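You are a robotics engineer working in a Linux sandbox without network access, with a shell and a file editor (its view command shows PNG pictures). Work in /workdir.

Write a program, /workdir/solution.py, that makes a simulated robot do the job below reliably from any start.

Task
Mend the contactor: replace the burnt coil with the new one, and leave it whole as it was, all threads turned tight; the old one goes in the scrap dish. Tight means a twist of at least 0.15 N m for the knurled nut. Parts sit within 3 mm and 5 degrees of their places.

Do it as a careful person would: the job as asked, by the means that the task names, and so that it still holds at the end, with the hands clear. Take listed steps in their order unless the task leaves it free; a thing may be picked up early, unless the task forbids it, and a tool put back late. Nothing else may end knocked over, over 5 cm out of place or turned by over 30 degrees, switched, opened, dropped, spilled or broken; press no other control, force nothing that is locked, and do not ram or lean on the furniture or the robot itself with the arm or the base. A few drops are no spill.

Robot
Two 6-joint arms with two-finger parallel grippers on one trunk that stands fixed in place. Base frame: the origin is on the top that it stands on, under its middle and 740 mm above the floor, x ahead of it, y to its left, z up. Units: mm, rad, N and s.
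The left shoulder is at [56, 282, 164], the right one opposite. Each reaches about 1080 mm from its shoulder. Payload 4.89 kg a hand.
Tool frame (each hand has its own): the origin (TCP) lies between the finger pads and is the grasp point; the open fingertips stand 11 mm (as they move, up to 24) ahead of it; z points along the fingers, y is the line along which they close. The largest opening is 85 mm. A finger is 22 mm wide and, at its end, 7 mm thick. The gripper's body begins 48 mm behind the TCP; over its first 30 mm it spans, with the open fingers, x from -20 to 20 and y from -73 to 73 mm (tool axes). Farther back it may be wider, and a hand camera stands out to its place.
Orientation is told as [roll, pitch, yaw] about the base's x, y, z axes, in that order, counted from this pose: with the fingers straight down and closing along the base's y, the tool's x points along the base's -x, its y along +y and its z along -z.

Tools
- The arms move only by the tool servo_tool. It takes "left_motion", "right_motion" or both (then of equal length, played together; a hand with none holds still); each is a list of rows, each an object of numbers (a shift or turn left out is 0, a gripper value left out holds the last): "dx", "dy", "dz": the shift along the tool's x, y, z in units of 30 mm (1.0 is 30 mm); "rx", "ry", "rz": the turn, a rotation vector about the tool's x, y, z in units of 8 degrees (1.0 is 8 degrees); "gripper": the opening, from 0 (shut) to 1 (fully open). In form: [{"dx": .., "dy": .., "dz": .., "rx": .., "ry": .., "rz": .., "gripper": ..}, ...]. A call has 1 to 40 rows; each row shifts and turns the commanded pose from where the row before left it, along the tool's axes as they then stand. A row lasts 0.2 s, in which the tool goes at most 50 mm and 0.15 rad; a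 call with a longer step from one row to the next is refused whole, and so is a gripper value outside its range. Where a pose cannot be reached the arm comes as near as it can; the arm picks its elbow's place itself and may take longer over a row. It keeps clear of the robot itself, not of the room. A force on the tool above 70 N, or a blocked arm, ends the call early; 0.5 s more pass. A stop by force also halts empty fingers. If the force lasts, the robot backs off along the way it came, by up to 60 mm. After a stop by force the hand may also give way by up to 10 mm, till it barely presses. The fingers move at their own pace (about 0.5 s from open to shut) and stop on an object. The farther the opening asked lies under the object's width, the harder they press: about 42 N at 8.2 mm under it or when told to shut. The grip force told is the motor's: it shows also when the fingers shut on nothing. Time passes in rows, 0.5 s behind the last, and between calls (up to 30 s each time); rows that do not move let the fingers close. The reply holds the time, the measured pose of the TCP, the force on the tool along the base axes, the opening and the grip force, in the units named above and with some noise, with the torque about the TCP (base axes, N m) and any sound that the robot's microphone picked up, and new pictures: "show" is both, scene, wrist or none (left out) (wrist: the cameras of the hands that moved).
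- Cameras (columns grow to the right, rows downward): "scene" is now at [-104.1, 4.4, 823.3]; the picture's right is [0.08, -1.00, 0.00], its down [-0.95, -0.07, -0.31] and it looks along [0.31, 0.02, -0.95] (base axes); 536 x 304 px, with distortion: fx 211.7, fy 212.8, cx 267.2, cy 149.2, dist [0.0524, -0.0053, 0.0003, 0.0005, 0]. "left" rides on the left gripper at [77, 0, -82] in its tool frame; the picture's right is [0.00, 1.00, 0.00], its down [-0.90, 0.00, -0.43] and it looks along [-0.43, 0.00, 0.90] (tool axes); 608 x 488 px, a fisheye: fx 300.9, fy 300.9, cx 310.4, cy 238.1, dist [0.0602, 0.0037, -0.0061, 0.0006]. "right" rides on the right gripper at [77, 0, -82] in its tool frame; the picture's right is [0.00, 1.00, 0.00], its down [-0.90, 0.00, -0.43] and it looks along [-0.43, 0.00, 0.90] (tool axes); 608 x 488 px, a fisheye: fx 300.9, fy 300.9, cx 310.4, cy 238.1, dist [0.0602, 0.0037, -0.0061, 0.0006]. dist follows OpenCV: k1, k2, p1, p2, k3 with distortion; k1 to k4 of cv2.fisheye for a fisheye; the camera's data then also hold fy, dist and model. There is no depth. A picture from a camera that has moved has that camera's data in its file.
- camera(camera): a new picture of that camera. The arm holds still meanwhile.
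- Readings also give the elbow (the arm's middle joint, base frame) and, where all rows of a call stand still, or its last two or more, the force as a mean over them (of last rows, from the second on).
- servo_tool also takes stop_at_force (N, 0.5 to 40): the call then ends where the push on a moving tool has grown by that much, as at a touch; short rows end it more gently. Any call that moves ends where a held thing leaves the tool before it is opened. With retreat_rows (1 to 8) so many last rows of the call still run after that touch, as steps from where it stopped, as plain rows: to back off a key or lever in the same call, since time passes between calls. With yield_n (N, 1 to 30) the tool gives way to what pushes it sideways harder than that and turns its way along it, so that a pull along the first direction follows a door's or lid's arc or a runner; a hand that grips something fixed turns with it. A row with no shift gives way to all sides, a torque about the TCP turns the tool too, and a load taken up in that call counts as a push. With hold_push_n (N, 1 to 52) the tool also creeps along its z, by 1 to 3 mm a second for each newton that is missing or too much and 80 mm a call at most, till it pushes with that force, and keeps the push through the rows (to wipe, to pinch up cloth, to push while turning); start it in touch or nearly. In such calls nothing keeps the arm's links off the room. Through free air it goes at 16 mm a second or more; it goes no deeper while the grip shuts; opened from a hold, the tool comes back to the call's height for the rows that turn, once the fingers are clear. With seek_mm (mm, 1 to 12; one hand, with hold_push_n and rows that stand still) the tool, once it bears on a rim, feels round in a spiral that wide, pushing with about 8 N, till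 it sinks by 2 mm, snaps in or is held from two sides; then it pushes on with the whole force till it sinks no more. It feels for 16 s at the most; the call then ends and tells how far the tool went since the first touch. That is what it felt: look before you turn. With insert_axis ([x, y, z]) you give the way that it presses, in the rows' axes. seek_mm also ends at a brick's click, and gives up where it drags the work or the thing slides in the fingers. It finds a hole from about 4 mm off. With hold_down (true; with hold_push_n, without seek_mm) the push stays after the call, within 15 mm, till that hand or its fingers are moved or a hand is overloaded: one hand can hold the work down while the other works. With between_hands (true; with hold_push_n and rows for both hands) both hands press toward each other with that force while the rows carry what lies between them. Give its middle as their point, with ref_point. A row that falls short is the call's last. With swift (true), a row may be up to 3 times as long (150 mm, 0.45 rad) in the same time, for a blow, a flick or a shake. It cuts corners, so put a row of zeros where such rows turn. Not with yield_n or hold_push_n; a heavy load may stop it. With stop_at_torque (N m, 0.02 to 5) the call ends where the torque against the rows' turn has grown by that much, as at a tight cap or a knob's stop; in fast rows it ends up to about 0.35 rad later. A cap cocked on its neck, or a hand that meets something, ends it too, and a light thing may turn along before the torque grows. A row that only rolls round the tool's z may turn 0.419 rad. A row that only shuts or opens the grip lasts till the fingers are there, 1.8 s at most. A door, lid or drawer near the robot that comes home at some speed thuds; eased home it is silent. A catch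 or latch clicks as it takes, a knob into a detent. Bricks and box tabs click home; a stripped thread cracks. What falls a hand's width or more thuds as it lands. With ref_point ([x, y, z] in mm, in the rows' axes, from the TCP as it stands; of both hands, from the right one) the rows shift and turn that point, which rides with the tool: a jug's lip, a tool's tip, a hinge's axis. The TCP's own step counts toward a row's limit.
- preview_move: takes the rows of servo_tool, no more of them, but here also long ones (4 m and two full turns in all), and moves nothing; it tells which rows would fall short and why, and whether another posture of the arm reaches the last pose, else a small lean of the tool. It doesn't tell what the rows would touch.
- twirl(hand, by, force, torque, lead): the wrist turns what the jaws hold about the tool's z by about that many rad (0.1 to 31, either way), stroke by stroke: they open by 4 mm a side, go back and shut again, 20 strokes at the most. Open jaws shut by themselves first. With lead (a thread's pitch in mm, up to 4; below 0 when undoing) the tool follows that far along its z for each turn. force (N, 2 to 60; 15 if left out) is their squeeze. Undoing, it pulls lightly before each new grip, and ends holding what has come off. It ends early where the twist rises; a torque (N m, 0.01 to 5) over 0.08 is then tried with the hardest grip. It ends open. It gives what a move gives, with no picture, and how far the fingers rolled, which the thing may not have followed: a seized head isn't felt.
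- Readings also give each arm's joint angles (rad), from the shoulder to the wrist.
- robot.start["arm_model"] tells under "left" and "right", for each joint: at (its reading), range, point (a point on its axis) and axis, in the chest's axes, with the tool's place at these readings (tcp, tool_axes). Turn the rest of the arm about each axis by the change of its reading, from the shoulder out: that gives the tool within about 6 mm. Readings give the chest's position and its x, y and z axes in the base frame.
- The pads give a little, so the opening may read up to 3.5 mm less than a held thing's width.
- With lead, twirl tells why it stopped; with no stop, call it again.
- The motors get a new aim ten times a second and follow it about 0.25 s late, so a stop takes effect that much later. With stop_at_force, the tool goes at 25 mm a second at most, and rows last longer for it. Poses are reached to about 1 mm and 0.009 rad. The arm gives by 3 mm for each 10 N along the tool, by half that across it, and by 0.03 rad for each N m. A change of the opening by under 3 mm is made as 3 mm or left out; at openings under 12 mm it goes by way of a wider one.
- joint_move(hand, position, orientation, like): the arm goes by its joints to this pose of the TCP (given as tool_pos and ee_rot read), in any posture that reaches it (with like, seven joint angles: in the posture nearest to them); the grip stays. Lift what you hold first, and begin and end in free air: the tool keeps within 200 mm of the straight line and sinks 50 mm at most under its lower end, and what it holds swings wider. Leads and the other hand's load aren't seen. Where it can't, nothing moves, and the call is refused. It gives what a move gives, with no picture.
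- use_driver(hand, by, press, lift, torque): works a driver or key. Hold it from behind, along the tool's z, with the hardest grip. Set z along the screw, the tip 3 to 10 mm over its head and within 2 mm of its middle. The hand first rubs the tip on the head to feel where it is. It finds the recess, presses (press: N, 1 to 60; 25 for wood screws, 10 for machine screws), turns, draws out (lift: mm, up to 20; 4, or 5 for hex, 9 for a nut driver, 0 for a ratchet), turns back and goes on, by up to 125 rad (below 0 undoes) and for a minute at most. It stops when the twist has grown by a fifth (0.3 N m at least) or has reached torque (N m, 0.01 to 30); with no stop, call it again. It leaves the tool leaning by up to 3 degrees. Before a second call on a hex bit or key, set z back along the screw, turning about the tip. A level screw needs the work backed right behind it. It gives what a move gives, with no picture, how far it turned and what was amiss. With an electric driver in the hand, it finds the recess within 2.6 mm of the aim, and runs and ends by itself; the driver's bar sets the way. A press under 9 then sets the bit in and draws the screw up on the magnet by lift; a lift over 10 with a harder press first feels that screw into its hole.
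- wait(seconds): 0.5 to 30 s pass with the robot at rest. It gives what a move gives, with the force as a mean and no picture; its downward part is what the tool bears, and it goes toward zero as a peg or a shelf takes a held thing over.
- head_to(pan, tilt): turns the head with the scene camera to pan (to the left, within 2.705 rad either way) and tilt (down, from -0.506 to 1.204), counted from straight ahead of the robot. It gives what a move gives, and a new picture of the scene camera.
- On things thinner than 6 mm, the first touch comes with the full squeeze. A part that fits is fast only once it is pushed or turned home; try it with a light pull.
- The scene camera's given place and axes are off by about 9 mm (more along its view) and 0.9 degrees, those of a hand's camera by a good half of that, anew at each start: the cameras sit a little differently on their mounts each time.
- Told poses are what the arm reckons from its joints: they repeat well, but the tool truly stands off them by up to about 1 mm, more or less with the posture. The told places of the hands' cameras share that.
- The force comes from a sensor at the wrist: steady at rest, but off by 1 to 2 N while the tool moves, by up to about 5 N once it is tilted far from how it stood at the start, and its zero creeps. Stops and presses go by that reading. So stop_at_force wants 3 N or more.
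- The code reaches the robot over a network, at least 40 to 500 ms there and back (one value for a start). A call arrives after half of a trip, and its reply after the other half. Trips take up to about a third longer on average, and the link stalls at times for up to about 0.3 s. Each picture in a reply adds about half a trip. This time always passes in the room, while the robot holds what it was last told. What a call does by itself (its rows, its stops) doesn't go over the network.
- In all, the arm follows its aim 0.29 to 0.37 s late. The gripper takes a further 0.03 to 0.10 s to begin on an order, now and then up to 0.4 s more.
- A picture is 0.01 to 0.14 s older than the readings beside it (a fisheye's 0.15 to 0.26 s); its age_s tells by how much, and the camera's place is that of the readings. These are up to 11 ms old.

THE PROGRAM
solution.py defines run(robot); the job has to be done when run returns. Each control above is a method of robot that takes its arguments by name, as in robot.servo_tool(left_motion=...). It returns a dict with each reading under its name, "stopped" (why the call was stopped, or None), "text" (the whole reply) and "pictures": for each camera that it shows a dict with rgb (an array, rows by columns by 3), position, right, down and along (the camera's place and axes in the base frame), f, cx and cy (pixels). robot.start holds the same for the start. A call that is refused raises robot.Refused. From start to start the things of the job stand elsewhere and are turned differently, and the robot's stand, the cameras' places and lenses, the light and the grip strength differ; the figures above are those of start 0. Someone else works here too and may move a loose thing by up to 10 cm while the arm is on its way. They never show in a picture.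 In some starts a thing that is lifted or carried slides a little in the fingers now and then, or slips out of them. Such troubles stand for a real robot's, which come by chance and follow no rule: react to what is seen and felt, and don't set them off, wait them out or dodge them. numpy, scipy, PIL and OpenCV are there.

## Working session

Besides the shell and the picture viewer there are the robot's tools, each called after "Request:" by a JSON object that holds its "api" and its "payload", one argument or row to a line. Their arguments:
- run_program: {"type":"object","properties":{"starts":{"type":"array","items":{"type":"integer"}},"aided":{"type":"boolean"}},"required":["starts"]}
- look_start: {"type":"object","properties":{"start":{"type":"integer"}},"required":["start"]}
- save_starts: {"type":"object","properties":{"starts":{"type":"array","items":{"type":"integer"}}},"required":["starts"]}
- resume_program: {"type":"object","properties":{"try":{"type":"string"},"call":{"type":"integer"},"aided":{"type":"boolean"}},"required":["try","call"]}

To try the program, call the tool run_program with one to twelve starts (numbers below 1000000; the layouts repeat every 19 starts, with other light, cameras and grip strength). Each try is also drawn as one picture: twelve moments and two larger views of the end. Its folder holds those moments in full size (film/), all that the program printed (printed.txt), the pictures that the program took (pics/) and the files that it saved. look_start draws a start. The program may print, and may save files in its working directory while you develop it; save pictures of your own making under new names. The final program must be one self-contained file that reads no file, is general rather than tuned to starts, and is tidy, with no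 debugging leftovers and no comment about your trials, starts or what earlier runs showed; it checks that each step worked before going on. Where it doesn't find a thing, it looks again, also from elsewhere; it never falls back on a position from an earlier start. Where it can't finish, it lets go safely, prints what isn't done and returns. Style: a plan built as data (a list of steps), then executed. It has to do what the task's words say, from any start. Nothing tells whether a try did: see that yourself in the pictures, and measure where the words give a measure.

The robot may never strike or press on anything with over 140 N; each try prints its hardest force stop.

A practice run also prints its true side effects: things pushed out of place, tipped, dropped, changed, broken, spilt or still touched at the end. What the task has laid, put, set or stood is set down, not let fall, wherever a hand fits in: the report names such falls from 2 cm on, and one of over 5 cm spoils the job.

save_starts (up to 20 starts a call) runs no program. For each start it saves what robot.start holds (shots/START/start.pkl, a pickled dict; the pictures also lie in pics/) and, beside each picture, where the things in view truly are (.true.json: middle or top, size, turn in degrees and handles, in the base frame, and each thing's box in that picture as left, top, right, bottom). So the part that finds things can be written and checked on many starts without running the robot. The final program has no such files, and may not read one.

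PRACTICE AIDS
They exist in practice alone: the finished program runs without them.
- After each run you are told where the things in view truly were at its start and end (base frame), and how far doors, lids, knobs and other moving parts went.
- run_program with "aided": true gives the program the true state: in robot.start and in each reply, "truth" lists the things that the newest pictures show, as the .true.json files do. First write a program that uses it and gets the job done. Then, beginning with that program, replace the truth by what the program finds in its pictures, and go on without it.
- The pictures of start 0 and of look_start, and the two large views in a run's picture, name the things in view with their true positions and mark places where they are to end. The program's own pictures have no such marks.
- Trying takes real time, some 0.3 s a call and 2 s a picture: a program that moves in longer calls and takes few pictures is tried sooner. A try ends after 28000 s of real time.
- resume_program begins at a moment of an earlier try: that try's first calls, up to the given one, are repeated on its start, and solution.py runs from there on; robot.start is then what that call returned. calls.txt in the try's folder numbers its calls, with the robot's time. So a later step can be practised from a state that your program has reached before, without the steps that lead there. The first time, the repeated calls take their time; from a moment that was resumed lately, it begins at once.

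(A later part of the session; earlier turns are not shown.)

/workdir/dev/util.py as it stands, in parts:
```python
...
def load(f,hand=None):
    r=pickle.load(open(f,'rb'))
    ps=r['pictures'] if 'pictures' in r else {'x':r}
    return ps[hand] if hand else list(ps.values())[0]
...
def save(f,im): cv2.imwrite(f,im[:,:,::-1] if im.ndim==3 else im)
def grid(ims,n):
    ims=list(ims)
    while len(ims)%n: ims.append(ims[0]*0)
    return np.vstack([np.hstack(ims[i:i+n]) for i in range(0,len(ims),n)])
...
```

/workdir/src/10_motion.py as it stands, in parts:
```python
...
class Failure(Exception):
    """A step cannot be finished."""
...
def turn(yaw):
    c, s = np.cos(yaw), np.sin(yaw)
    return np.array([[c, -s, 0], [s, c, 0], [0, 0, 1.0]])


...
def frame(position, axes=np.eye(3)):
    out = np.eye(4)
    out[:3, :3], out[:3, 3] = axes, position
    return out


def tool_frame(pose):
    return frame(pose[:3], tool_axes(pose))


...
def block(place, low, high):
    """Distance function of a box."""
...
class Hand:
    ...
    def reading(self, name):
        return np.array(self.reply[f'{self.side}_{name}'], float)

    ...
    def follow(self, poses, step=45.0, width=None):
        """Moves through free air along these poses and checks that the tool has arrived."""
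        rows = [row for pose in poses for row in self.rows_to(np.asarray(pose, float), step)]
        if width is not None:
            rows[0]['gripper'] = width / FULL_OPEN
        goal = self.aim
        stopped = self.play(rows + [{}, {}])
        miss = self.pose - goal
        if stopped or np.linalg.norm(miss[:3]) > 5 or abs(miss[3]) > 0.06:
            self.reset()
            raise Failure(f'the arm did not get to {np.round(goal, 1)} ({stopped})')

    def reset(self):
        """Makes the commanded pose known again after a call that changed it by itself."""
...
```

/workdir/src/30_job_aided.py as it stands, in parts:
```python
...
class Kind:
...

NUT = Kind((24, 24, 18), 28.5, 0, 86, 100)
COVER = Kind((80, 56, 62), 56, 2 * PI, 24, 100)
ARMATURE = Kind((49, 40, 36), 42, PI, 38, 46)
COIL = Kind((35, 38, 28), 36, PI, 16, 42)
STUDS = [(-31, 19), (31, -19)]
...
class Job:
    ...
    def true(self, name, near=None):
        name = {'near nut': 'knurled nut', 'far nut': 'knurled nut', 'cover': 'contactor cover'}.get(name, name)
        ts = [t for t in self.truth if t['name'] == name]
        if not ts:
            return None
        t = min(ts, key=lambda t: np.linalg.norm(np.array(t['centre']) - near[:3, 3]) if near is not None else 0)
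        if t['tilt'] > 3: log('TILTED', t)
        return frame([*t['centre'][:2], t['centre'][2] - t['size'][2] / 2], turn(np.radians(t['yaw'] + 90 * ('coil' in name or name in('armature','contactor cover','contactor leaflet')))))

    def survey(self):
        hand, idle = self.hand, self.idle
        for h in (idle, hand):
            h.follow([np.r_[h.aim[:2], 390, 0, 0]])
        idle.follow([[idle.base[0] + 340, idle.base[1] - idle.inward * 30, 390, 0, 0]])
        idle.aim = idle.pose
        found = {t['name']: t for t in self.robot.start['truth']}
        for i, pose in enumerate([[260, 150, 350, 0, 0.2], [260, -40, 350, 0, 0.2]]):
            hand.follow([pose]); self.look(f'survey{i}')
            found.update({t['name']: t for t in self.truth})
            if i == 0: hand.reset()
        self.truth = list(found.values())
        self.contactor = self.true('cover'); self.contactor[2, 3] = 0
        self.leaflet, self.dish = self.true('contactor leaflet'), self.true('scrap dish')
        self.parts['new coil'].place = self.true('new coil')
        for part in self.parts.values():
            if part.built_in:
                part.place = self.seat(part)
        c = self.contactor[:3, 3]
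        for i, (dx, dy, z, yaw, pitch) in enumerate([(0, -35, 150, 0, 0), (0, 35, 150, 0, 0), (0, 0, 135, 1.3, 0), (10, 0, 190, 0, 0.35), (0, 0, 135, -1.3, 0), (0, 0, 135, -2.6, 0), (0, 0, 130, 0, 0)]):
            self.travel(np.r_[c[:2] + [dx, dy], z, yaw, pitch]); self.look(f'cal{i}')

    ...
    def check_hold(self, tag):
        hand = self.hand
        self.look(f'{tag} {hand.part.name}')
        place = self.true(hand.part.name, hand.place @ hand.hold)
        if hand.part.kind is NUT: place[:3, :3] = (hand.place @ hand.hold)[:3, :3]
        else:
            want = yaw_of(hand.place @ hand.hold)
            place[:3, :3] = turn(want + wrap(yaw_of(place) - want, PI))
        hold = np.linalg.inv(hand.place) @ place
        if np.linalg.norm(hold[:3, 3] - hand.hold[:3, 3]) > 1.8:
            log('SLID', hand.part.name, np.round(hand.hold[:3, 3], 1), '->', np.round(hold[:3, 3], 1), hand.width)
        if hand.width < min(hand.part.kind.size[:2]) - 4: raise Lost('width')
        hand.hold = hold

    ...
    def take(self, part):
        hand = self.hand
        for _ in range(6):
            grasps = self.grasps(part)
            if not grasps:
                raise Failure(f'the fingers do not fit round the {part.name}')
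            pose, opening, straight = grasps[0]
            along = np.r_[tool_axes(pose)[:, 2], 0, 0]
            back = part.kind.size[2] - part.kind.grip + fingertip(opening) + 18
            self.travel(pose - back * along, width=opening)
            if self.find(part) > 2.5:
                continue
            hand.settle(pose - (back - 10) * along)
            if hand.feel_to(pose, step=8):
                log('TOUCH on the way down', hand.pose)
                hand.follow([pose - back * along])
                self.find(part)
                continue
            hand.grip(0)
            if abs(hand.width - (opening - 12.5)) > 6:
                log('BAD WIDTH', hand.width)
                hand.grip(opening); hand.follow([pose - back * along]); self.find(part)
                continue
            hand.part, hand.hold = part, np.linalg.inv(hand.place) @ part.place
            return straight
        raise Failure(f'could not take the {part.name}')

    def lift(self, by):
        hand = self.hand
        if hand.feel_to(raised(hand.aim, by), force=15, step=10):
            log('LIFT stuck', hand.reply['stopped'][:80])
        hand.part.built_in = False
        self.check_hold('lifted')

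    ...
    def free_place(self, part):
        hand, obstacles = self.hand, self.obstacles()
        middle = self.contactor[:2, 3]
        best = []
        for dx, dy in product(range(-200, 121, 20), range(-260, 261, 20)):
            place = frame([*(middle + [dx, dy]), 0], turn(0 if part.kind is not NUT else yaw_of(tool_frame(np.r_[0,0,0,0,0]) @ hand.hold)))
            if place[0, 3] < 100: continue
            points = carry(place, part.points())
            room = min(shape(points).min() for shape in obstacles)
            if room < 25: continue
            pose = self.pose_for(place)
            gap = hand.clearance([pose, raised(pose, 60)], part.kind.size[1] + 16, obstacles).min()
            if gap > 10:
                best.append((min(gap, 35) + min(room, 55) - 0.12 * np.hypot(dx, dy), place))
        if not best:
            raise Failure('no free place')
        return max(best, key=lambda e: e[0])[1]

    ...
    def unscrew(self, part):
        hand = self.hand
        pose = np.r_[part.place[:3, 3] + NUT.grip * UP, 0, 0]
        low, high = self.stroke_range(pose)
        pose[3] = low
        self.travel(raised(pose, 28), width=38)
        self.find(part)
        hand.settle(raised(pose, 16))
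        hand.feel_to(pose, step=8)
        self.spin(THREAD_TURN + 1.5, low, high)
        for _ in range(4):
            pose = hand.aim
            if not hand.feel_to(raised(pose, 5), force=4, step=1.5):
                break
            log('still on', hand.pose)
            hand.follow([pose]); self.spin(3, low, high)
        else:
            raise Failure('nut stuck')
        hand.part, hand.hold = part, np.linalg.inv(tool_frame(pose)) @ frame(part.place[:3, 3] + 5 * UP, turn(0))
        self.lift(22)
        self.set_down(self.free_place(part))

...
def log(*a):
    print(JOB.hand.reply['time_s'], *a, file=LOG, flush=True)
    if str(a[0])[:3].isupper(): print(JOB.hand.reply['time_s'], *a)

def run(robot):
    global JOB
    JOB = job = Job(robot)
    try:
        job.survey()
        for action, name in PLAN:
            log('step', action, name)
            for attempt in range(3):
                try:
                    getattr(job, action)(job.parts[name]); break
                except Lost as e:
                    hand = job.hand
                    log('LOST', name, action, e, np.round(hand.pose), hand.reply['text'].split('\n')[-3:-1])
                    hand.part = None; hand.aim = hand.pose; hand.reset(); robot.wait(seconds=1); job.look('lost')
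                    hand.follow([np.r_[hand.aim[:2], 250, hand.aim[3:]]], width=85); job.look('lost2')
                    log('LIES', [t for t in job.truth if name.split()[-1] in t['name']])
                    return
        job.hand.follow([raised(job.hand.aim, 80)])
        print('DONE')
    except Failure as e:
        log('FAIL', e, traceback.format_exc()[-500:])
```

```bash
cd /workdir; cat runs/013_start3/log.txt | cut -c1-200; ls runs/013_start3 | head -100; cat runs/013_start3/printed.txt
```

```text
37.6 step unscrew near nut
57.0 stroke 5.86 [229.1  108.9  115.9    2.24   0.  ] [-0.7  0.6 -0.1] [-0.1  -0.1  -0.02] 22.4 37.3 None
65.7 stroke 5.86 [229.1  108.8  116.4    2.24  -0.  ] [ 0.9  0.2 -0.3] [0.01 0.06 0.  ] 24.1 36.3 None
74.4 stroke 5.86 [229.1  108.7  116.9    2.24  -0.  ] [0.1 0.3 0. ] [ 0.   -0.06  0.01] 22.4 36.8 None
83.5 stroke 5.86 [229.3  108.8  117.8    2.24  -0.  ] [ 0.2 -0.1 -0.4] [ 0.04 -0.04  0.  ] 24.1 36.8 None
92.2 stroke 5.86 [229.1  109.   118.2    2.24  -0.  ] [ 0.   0.4 -0.1] [-0.05 -0.02  0.  ] 22.8 37.4 None
100.9 stroke 5.86 [229.2  108.8  118.7    2.24   0.  ] [0.3 0.  0.3] [ 0.02  0.01 -0.03] 23.8 36.9 None
109.7 stroke 5.86 [229.   109.   119.8    2.24  -0.  ] [ 0.3  0.  -0.3] [ 0.    0.03 -0.01] 23.1 36.5 None
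123.4 set near nut True -0.4
126.5 step unscrew far nut
146.0 stroke 5.86 [291.    71.   115.1    2.27  -0.  ] [-0.7  3.3  0.1] [ 0.16 -0.14  0.  ] 22.4 36.4 None
155.1 stroke 5.86 [291.3   70.9  115.7    2.26   0.  ] [ 0.2 -0.3 -0.2] [ 0.05 -0.01  0.01] 24.1 36.7 None
163.8 stroke 5.86 [291.1   71.   116.4    2.27   0.  ] [ 0.2 -0.1  0.1] [0.01 0.01 0.  ] 22.4 37.0 None
172.5 stroke 5.86 [291.1   70.9  117.1    2.27  -0.  ] [0.  0.4 0.3] [ 0.   -0.05  0.02] 24.1 37.1 None
181.3 stroke 5.86 [291.1   70.7  118.     2.27  -0.  ] [0.1 0.  0.1] [ 0.1  -0.01 -0.03] 22.4 36.7 None
190.1 stroke 5.86 [291.4   70.7  118.6    2.26   0.  ] [ 0.4 -0.5  0.1] [ 0.12 -0.23  0.02] 23.8 37.1 None
198.8 stroke 5.86 [291.1   70.7  118.8    2.26   0.  ] [ 0.8 -0.2 -0.3] [ 0.06 -0.04  0.  ] 23.1 37.1 None
212.6 set far nut True -0.3
215.6 step remove cover
240.2 set cover True 0.0
243.5 step remove armature
266.6 set armature True -0.4
269.6 step scrap burnt coil
296.1 set burnt coil True 0.1
299.2 step fit new coil
330.7 fit new coil True [ 0.14 -0.41 -0.3   0.    0.  ] [0.  0.4 0.9]
334.7 step fit armature
363.8 fit armature True [-0.28  0.5   0.5   0.   -0.  ] [ 0.3 -0.4  0.8]
367.5 step fit cover
400.8 fit cover True [-0.31 -0.2  -0.1   0.   -0.  ] [-1.9  1.2  3.9]
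404.4 step screw_on near nut
433.8 fit near nut True [-0.2  -0.06  4.3  -0.01  0.  ] [-0.5  0.4 -0.8]
443.5 stroke -5.42 [229.1 109.2 118.6  -3.4  -0. ] [-0.1 -0.1 -0.3] [ 0.07 -0.02  0.02] 23.1 37.2 None
451.8 stroke -5.42 [229.  109.1 118.   -3.4   0. ] [ 0.3 -0.6 -0.6] [0.1  0.04 0.01] 23.8 36.2 None
460.1 stroke -5.42 [229.4 109.  117.3  -3.4   0. ] [ 0.5 -0.1  0.1] [-0.04  0.07  0.02] 24.1 37.7 None
468.4 stroke -5.42 [229.2 109.  117.   -3.4   0. ] [ 0.8 -0.2 -0.4] [-0.02  0.07  0.  ] 24.1 36.7 None
476.7 stroke -5.42 [229.3 109.  115.9  -3.4   0. ] [ 0.4 -0.6 -0.2] [ 0.07  0.05 -0.01] 23.8 36.5 None
485.1 stroke -5.42 [229.2 109.  115.3  -3.4   0. ] [ 0.1 -0.3 -0.6] [ 0.05  0.   -0.01] 23.1 37.0 None
489.9 spun [229. 109.  87.]
517.1 twirl the twist at the wrist rose to the torque asked for 5.219 4 [229.3  109.2  114.6   -0.49  -0.  ]
519.7 step screw_on far nut
548.4 fit far nut True [-0.54  0.35  4.9  -0.    0.  ] [ 0.6  0.2 -0.2]
558.4 stroke -5.42 [292.2   70.7  118.7   -3.37   0.  ] [-0.1  3.4 -0.4] [0.07 0.02 0.01] 23.1 36.8 None
566.7 stroke -5.42 [292.2   70.6  118.    -3.37   0.  ] [-0.4  2.8 -0.3] [ 0.02 -0.06  0.03] 23.8 37.0 None
575.0 stroke -5.42 [292.4   70.5  117.2   -3.37   0.  ] [0.6 4.2 0. ] [-0.06  0.08  0.03] 24.1 36.5 None
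583.1 stroke -5.42 [292.3   70.5  116.6   -3.37   0.  ] [-0.2  2.8  0.1] [ 0.   -0.02  0.03] 24.1 36.6 None
591.4 stroke -5.42 [292.3   70.5  116.1   -3.37   0.  ] [0.6 3.5 0.1] [-0.05  0.07  0.01] 23.8 36.9 None
599.7 stroke -5.42 [291.2   71.1  115.2   -3.37  -0.  ] [-2.9  4.1  0.7] [-0.1   0.    0.01] 22.4 37.1 None
605.0 spun [291.  71.  87.]
641.1 twirl the twist at the wrist rose to the torque asked for 5.707 5 [ 2.908e+02  7.080e+01  1.136e+02  1.500e-01 -1.000e-02]
calls.txt
film
film.png
log.txt
pics
printed.txt
solution.py
v001_survey0.pkl
v002_survey1.pkl
v003_cal0.pkl
v004_cal1.pkl
v005_cal2.pkl
v006_cal3.pkl
v007_cal4.pkl
v008_cal5.pkl
v009_cal6.pkl
v010_find_near_nut.pkl
v011_lifted_near_nut.pkl
v012_carried_near_nut.pkl
v013_parked_near_nut.pkl
v014_find_far_nut.pkl
v015_lifted_far_nut.pkl
v016_carried_far_nut.pkl
v017_parked_far_nut.pkl
v018_find_cover.pkl
v019_lifted_cover.pkl
v020_carried_cover.pkl
v021_parked_cover.pkl
v022_find_armature.pkl
v023_lifted_armature.pkl
v024_carried_armature.pkl
v025_parked_armature.pkl
v026_find_burnt_coil.pkl
v027_lifted_burnt_coil.pkl
v028_dish.pkl
v029_dish.pkl
v030_carried_burnt_coil.pkl
v031_parked_burnt_coil.pkl
v032_find_new_coil.pkl
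v033_lifted_new_coil.pkl
v034_over_new_coil.pkl
v035_entry_new_coil.pkl
v036_in_new_coil.pkl
v037_seated_new_coil.pkl
v038_find_armature.pkl
v039_lifted_armature.pkl
v040_over_armature.pkl
v041_entry_armature.pkl
v042_in_armature.pkl
v043_seated_armature.pkl
v044_find_cover.pkl
v045_lifted_cover.pkl
v046_over_cover.pkl
v047_entry_cover.pkl
v048_in_cover.pkl
v049_seated_cover.pkl
v050_find_near_nut.pkl
v051_lifted_near_nut.pkl
v052_over_near_nut.pkl
v053_entry_near_nut.pkl
v054_in_near_nut.pkl
v055_spun.pkl
v056_tight_near_nut.pkl
v057_find_far_nut.pkl
v058_lifted_far_nut.pkl
v059_over_far_nut.pkl
v060_entry_far_nut.pkl
v061_in_far_nut.pkl
v062_spun.pkl
v063_tight_far_nut.pkl
DONE
```

View /workdir/runs/013_start5/film.png

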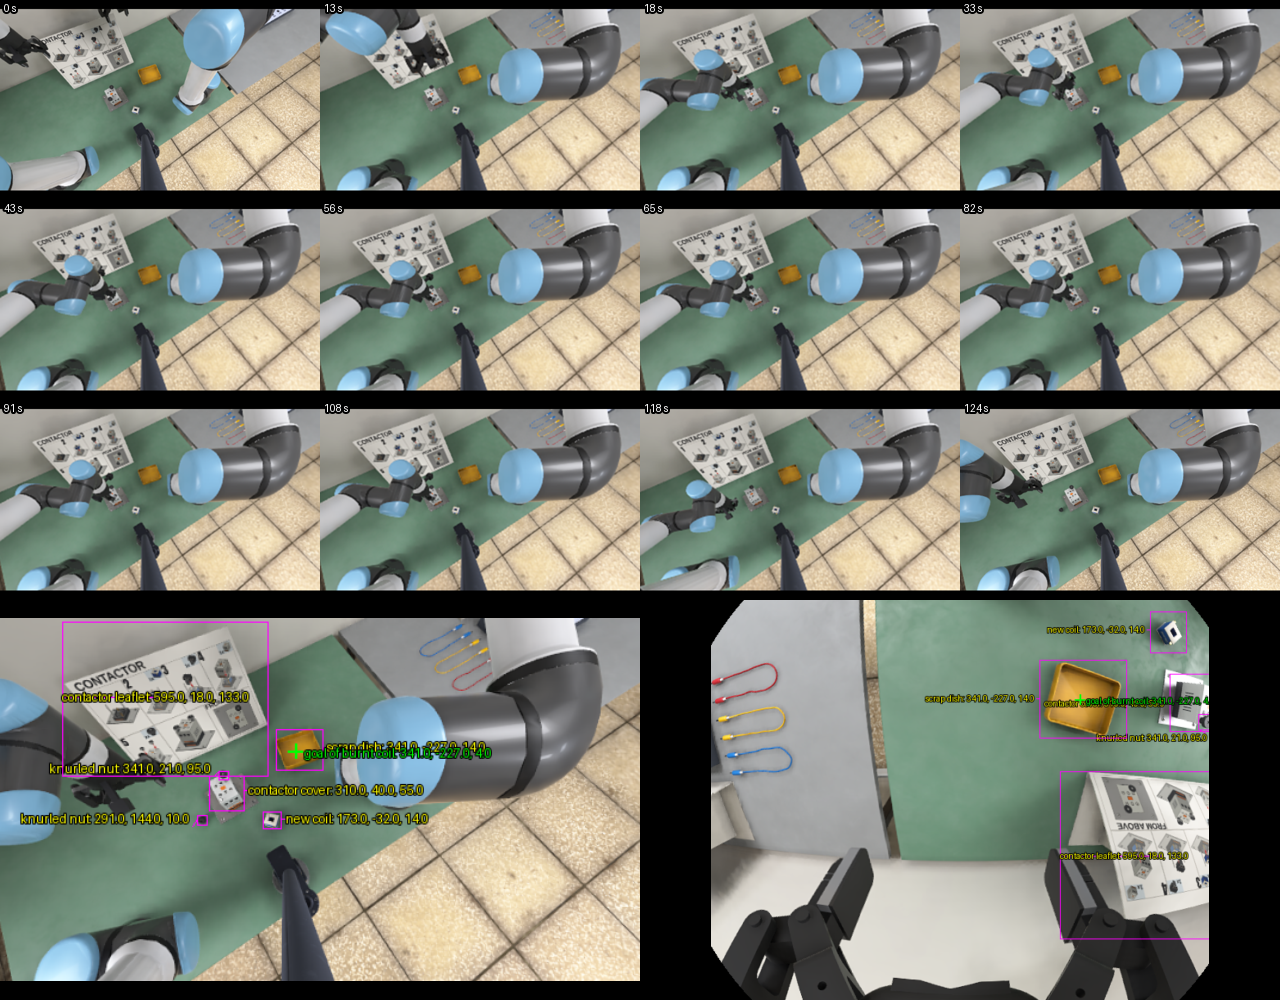

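```bash
cd /workdir; cat runs/013_start5/log.txt | cut -c1-200; tail -12 runs/013_start5/calls.txt | cut -c1-400; python -c "
import sys; sys.path.insert(0,'dev')
from util import *
import glob
fs=sorted(glob.glob('runs/013_start5/v*.pkl'))[-5:]+sorted(glob.glob('runs/013_start1/v*.pkl'))[-4:]
print(fs)
save('tmp/a.png',grid([load(f)['rgb'][::-1,::-1] for f in fs],3))
"
```

```text
36.0 step unscrew near nut
55.6 stroke 5.86 [279.2   58.7  115.2    2.23   0.  ] [ 1.1  0.3 -0.4] [-0.07  0.2   0.01] 22.6 32.0 None
64.7 stroke 5.86 [279.2   58.6  115.6    2.23  -0.  ] [ 0.2 -0.1 -0.1] [0.03 0.07 0.  ] 24.1 31.7 None
73.4 stroke 5.86 [279.1   58.4  117.1    2.23   0.  ] [-0.3  0.3  2.7] [ 0.03  0.06 -0.05] 22.6 31.5 None
82.1 stroke 5.86 [279.2   58.4  117.2    2.23   0.  ] [0.2 0.4 0.3] [-0.03 -0.01 -0.01] 24.1 31.8 None
90.8 stroke 5.86 [279.    58.6  117.7    2.23  -0.  ] [ 0.3 -0.4 -0.7] [ 0.06  0.01 -0.03] 22.6 31.4 None
99.5 stroke 5.86 [279.1   58.7  118.4    2.22   0.  ] [ 0.8  0.2 -0.4] [-0.01  0.06 -0.02] 24.1 31.7 None
108.2 stroke 5.86 [279.2   58.6  118.9    2.23  -0.  ] [ 0.3 -0.5 -0.7] [ 0.08  0.02 -0.02] 22.6 31.8 None
117.8 TILTED {'name': 'knurled nut', 'centre': [310.0, 179.0, 69.0], 'size': [24.0, 24.0, 18.0], 'yaw': -21.0, 'tilt': 47, 'foot_top_z': [53.0, 86.0]}
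117.8 SLID near nut [-0.4 -0.4 27.8] -> [ -0.6  -1.6 -18.8] 17.8
117.8 LOST near nut unscrew width [309. 181.  41.   0.   0.] ['chest position: [0.0, 0.2, 164.1]', 'chest axes: [[1.0, 0.0, 0.0], [0.0, 1.0, 0.0], [0.0, 0.0, 1.0]]']
123.8 LIES [{'name': 'knurled nut', 'centre': [291.0, 144.0, 10.0], 'size': [24.0, 24.0, 18.0], 'yaw': -134.0, 'tilt': 62, 'foot_top_z': [-8.0, 28.0]}, {'name': 'knurled nut', 'centre': [341.0, 21.0, 
34 99.5 s servo_tool
35 108.2 s servo_tool
36 110.0 s servo_tool
37 111.7 s servo_tool
38 112.0 s camera
39 117.8 s servo_tool
40 118.0 s camera
41 119.3 s joint_move
42 121.1 s wait
43 121.4 s camera
44 123.8 s servo_tool
45 124.1 s camera
['runs/013_start5/v010_find_near_nut.pkl', 'runs/013_start5/v011_lifted_near_nut.pkl', 'runs/013_start5/v012_carried_near_nut.pkl', 'runs/013_start5/v013_lost.pkl', 'runs/013_start5/v014_lost2.pkl', 'runs/013_start1/v034_over_new_coil.pkl', 'runs/013_start1/v035_entry_new_coil.pkl', 'runs/013_start1/v036_lost.pkl', 'runs/013_start1/v037_lost2.pkl']
```

View /workdir/tmp/a.png

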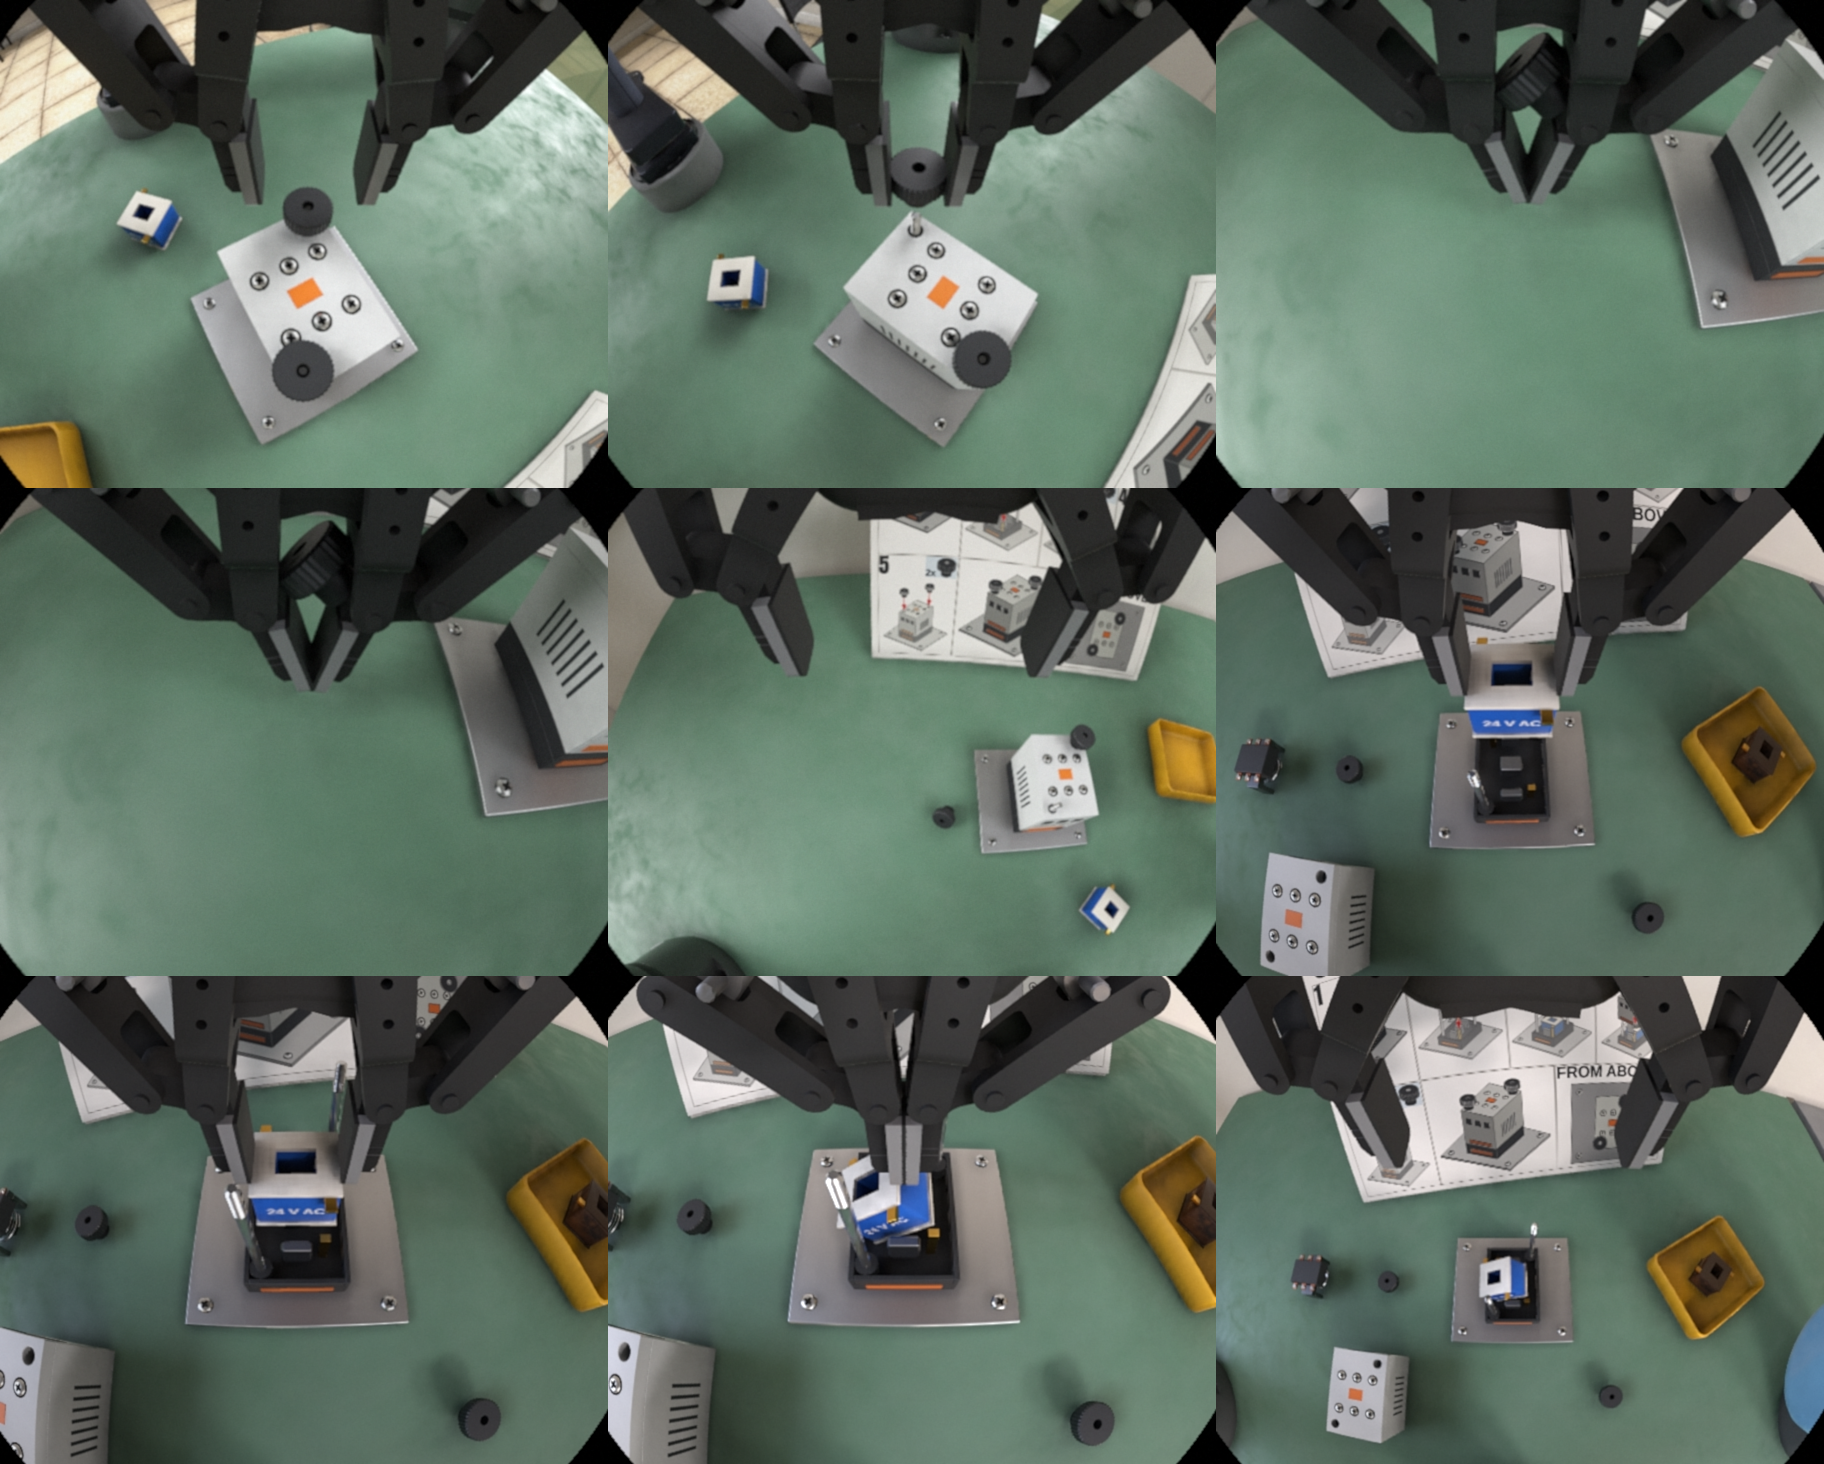

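View /workdir/runs/013_start0/film.png

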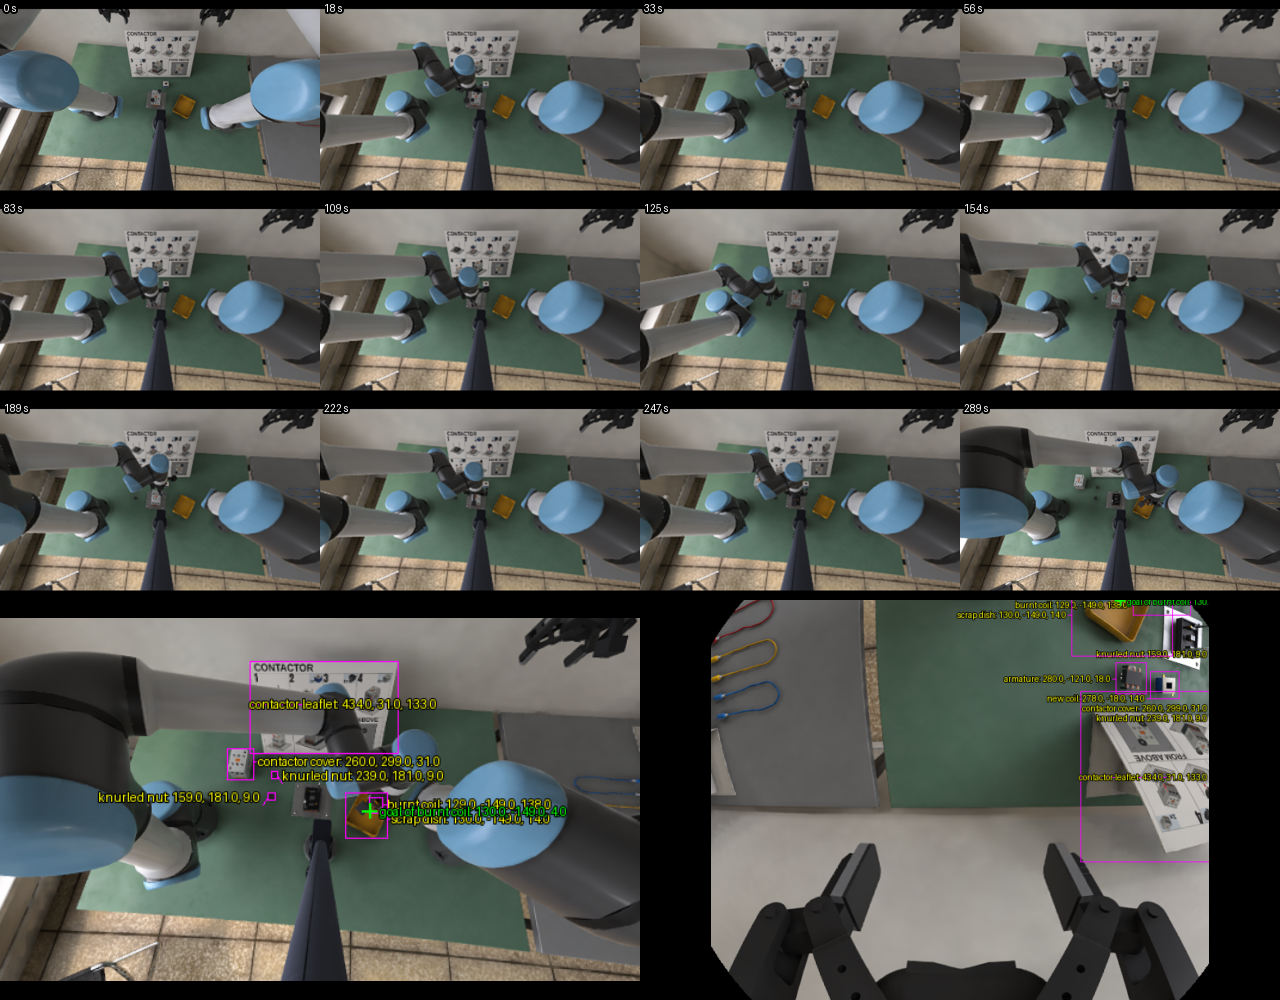

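```bash
cd /workdir; tail -5 runs/013_start0/calls.txt; grep -v stroke runs/013_start4/log.txt | cut -c1-200; grep -v stroke runs/013_start1/log.txt | cut -c1-200; python - <<'E'
import json,glob
for s in range(19):
    t={}
    for f in glob.glob(f'shots/{s}/pics/*.true.json'):
        d=json.load(open(f))
        for x in (d if isinstance(d,list) else d.get('things',[])):
            t[x['name']]=x
    g=lambda n:(t[n].get('centre') or t[n].get('top'))[:2]+[t[n]['yaw']] if n in t else None
    print(s,g('contactor cover'),g('new coil'),g('scrap dish') or g('con scrap'),g('contactor leaflet'))
E
```

```text
107 280.4 s servo_tool
108 285.0 s servo_tool
109 285.3 s camera
110 285.8 s camera
111 288.5 s servo_tool
37.4 step unscrew near nut
126.8 set near nut True 0.4
130.0 step unscrew far nut
213.9 SLID far nut [ 0.1 -0.  28.4] -> [ 1.2  1.2 27.1] 22.0
218.1 set far nut True -0.4
221.4 step remove cover
242.9 SLID cover [-0.4  0.6 56.3] -> [ 0.2  0.4 62.5] 56.2
247.0 set cover True -0.3
250.5 step remove armature
275.5 set armature True -0.4
278.8 step scrap burnt coil
307.1 set burnt coil True 0.5
310.4 step fit new coil
344.3 fit new coil True [ 0.4   0.23 -0.4  -0.    0.  ] [-0.2 -0.5  0.6]
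348.5 step fit armature
380.3 fit armature True [-0.2 -0.4  0.   0.   0. ] [ 0.4 -0.5  1.1]
384.2 step fit cover
403.2 SLID cover [ 0.   0.5 56.7] -> [-0.5  0.8 59.6] 56.2
419.4 fit cover True [ 0.1 -0.2 -0.3  0.  -0. ] [-0.9 -0.2  1.5]
423.4 step screw_on near nut
454.1 fit near nut True [-0.   -0.25  5.2  -0.01  0.  ] [-0.4 -0.3  0.2]
511.6 spun [229.   9.  87.]
540.1 twirl the twist at the wrist rose to the torque asked for 5.184 4 [229.3    8.3  114.2   -0.67  -0.  ]
542.9 step screw_on far nut
560.9 SLID far nut [-0.   1.  28.2] -> [ 0.2  1.  26.4] 22.0
574.0 fit far nut True [-0.21 -0.25  5.   -0.   -0.  ] [-0.4  0.1  0.9]
631.3 spun [291. -29.  87.]
659.9 twirl the twist at the wrist rose to the torque asked for 5.62 4 [291.1  -29.3  114.3   -1.17  -0.  ]
33.1 step unscrew near nut
116.4 set near nut True 0.1
119.3 step unscrew far nut
202.4 set far nut True -0.1
205.3 step remove cover
224.4 SLID cover [-0.3  0.2 55.6] -> [-0.9 -0.5 70. ] 56.0
228.0 set cover True -0.0
231.1 step remove armature
252.7 set armature True -0.1
255.5 step scrap burnt coil
282.3 set burnt coil True 0.7
285.2 step fit new coil
297.9 SLID new coil [ 0.3 -0.1 36.8] -> [-0.9  0.1 48.5] 37.1
315.3 LOST new coil fit stopped in row 2 (left hand): the held thing left the tool; the commanded pose is now the measured one [259. -10.  87.  -0.   0.] ['chest axes: [[1.0, 0.0, 0.0], [0.0, 1.0, 0.0
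320.2 LIES [{'name': 'new coil', 'centre': [260.0, -1.0, 38.0], 'size': [38.0, 46.0, 28.0], 'yaw': -89.0, 'tilt': 38, 'foot_top_z': [15.0, 61.0]}, {'name': 'burnt coil', 'centre': [264.0, -249.0, 18.0
0 [160.0, 40.0, -90.0] [278.0, -18.0, 99.0] [130.0, -149.0, 156.0] [434.0, 31.0, -85.0]
1 [260.0, -10.0, -90.0] [104.0, 15.0, 96.0] [265.0, -249.0, 116.0] [498.0, -3.0, -81.0]
2 [160.0, 40.0, -90.0] [66.0, 117.0, -18.0] [105.0, -154.0, -46.0] [373.0, 161.0, -99.0]
3 [260.0, 90.0, -90.0] [156.0, -18.0, -32.0] [290.0, -67.0, -119.0] [533.0, 115.0, -92.0]
4 [260.0, -10.0, -90.0] [178.0, -120.0, -160.0] [340.0, -178.0, -106.0] [554.0, -112.0, -91.0]
5 [310.0, 40.0, -90.0] [173.0, -32.0, 43.0] [341.0, -227.0, -101.0] [595.0, 18.0, -93.0]
6 [260.0, 90.0, -90.0] [133.0, 45.0, -22.0] [287.0, -64.0, -15.0] [532.0, 45.0, -98.0]
7 [210.0, 40.0, -90.0] [87.0, -13.0, 83.0] [257.0, -219.0, -99.0] [489.0, 83.0, -96.0]
8 [310.0, 90.0, -90.0] [150.0, -71.0, -57.0] [338.0, -129.0, -152.0] [569.0, 111.0, -88.0]
9 [210.0, 40.0, -90.0] [83.0, 65.0, -10.0] [243.0, -193.0, -76.0] [480.0, 33.0, -92.0]
10 [260.0, 40.0, -90.0] [176.0, 99.0, 176.0] [307.0, -140.0, -94.0] [535.0, 35.0, -94.0]
11 [260.0, 90.0, -90.0] [102.0, -66.0, 42.0] [332.0, -58.0, -77.0] [537.0, 16.0, -91.0]
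12 [310.0, 90.0, -90.0] [296.0, 229.0, -154.0] [311.0, -115.0, -111.0] [573.0, 148.0, -88.0]
13 [260.0, 90.0, -90.0] [165.0, -71.0, -59.0] [304.0, -123.0, 15.0] [547.0, 142.0, -88.0]
14 [310.0, 140.0, -90.0] [130.0, 24.0, 46.0] [371.0, -70.0, -135.0] [593.0, 164.0, -86.0]
15 [160.0, 90.0, -90.0] [4.0, 91.0, 45.0] [169.0, -136.0, 6.0] [418.0, 76.0, -90.0]
16 [310.0, 140.0, -90.0] [197.0, 1.0, 24.0] [326.0, -127.0, 111.0] [547.0, 208.0, -93.0]
17 [260.0, 90.0, -90.0] [165.0, 180.0, 38.0] [176.0, -125.0, 176.0] [490.0, 1.0, -95.0]
18 [210.0, 140.0, -90.0] [66.0, 158.0, -40.0] [184.0, -65.0, -64.0] [497.0, 101.0, -87.0]
```

```bash
cd /workdir; python - <<'E'
s=open('src/30_job_aided.py').read()
s=s.replace("NUT = Kind((24, 24, 18), 28.5,","NUT = Kind((24, 24, 18), 26.5,").replace("COVER = Kind((80, 56, 62), 56,","COVER = Kind((80, 56, 62), 47,").replace("ARMATURE = Kind((49, 40, 36), 42,","ARMATURE = Kind((49, 40, 36), 33,").replace("COIL = Kind((35, 38, 28), 36,","COIL = Kind((35, 38, 28), 33,")
s=s.replace("idle.follow([[idle.base[0] + 340, idle.base[1] - idle.inward * 30, 390, 0, 0]])","idle.follow([[idle.base[0] + 350, idle.base[1] - idle.inward * 330, 390, 0, 0]])")
s=s.replace("""        for dx, dy in product(range(-200, 121, 20), range(-260, 261, 20)):
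            place = frame([*(middle + [dx, dy]), 0], turn(0 if part.kind is not NUT""","""        reserved = getattr(self, 'reserved', {})
        self.reserved = reserved
        if part.kind is NUT and not reserved:
            keep = hand.hold
            cover = self.parts['cover']; hand.hold = np.linalg.inv(tool_frame(np.r_[0, 0, cover.kind.grip, 0, 0]))
            reserved['cover'] = self.free_place(cover); hand.hold = keep
        if part.kind is NUT: obstacles = obstacles + [block(reserved['cover'], [-40, -50, 0], [40, 50, 62])]
        for dx, dy in product(range(-200, 161, 20), range(-260, 301, 20)):
            place = frame([*(middle + [dx, dy]), 0], turn(0 if part.kind is not NUT""")
s=s.replace("if room < 25: continue","if room < 18: continue").replace("if gap > 10:","if gap > 6:")
s=s.replace("        if np.linalg.norm(hold[:3, 3] - hand.hold[:3, 3]) > 1.8:\n            log('SLID', hand.part.name,","        log('hold', tag, hand.part.name, np.round(hold[:3, 3], 1), self.tilt, hand.width, hand.reading('finger_force'), hand.reading('wrist_force'))\n        if np.linalg.norm(hold[:3, 3] - hand.hold[:3, 3]) > 1.8:\n            log('SLID', tag, hand.part.name,")
s=s.replace("        if t['tilt'] > 3: log('TILTED', t)","        self.tilt = t['tilt']\n        if t['tilt'] > 3: log('TILTED', t['name'], t['centre'], t['tilt'])")
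s=s.replace("log('LOST', name, action, e, np.round(hand.pose), hand.reply['text'].split('\\n')[-3:-1])","log('LOST', name, action, str(e)[:20], np.round(hand.pose))")
s=s.replace("log('LIES', [t for t in job.truth if name.split()[-1] in t['name']])","log('LIES', [(t['centre'], t['tilt']) for t in job.truth if name.split()[-1] in t['name']])")
s=s.replace("log('FAIL', e, traceback.format_exc()[-500:])","log('FAIL', e); log('why', traceback.format_exc())")
s=s.replace("        hand.part.built_in = False\n","        hand.part.built_in = False\n")
s=s.replace("            hand.part, hand.hold = part, np.linalg.inv(hand.place) @ part.place\n","            hand.part, hand.hold = part, np.linalg.inv(hand.place) @ part.place\n            self.check_hold('gripped')\n")
s=s.replace("        self.lift(22)\n","        self.check_hold('gripped')\n        self.lift(22)\n")
open('src/30_job_aided.py','w').write(s)
s=open('src/10_motion.py').read()
s=s.replace("            self.reset()\n            raise Failure(f'the arm did not get to {np.round(goal, 1)} ({stopped})')","            log('text', self.reply['text'])\n            self.reset()\n            raise Failure(f'the arm did not get to {np.round(goal, 1)} ({stopped})')")
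open('src/10_motion.py','w').write(s)
E
cat src/10_motion.py src/30_job_aided.py > solution.py
```

```text
(no output)
```

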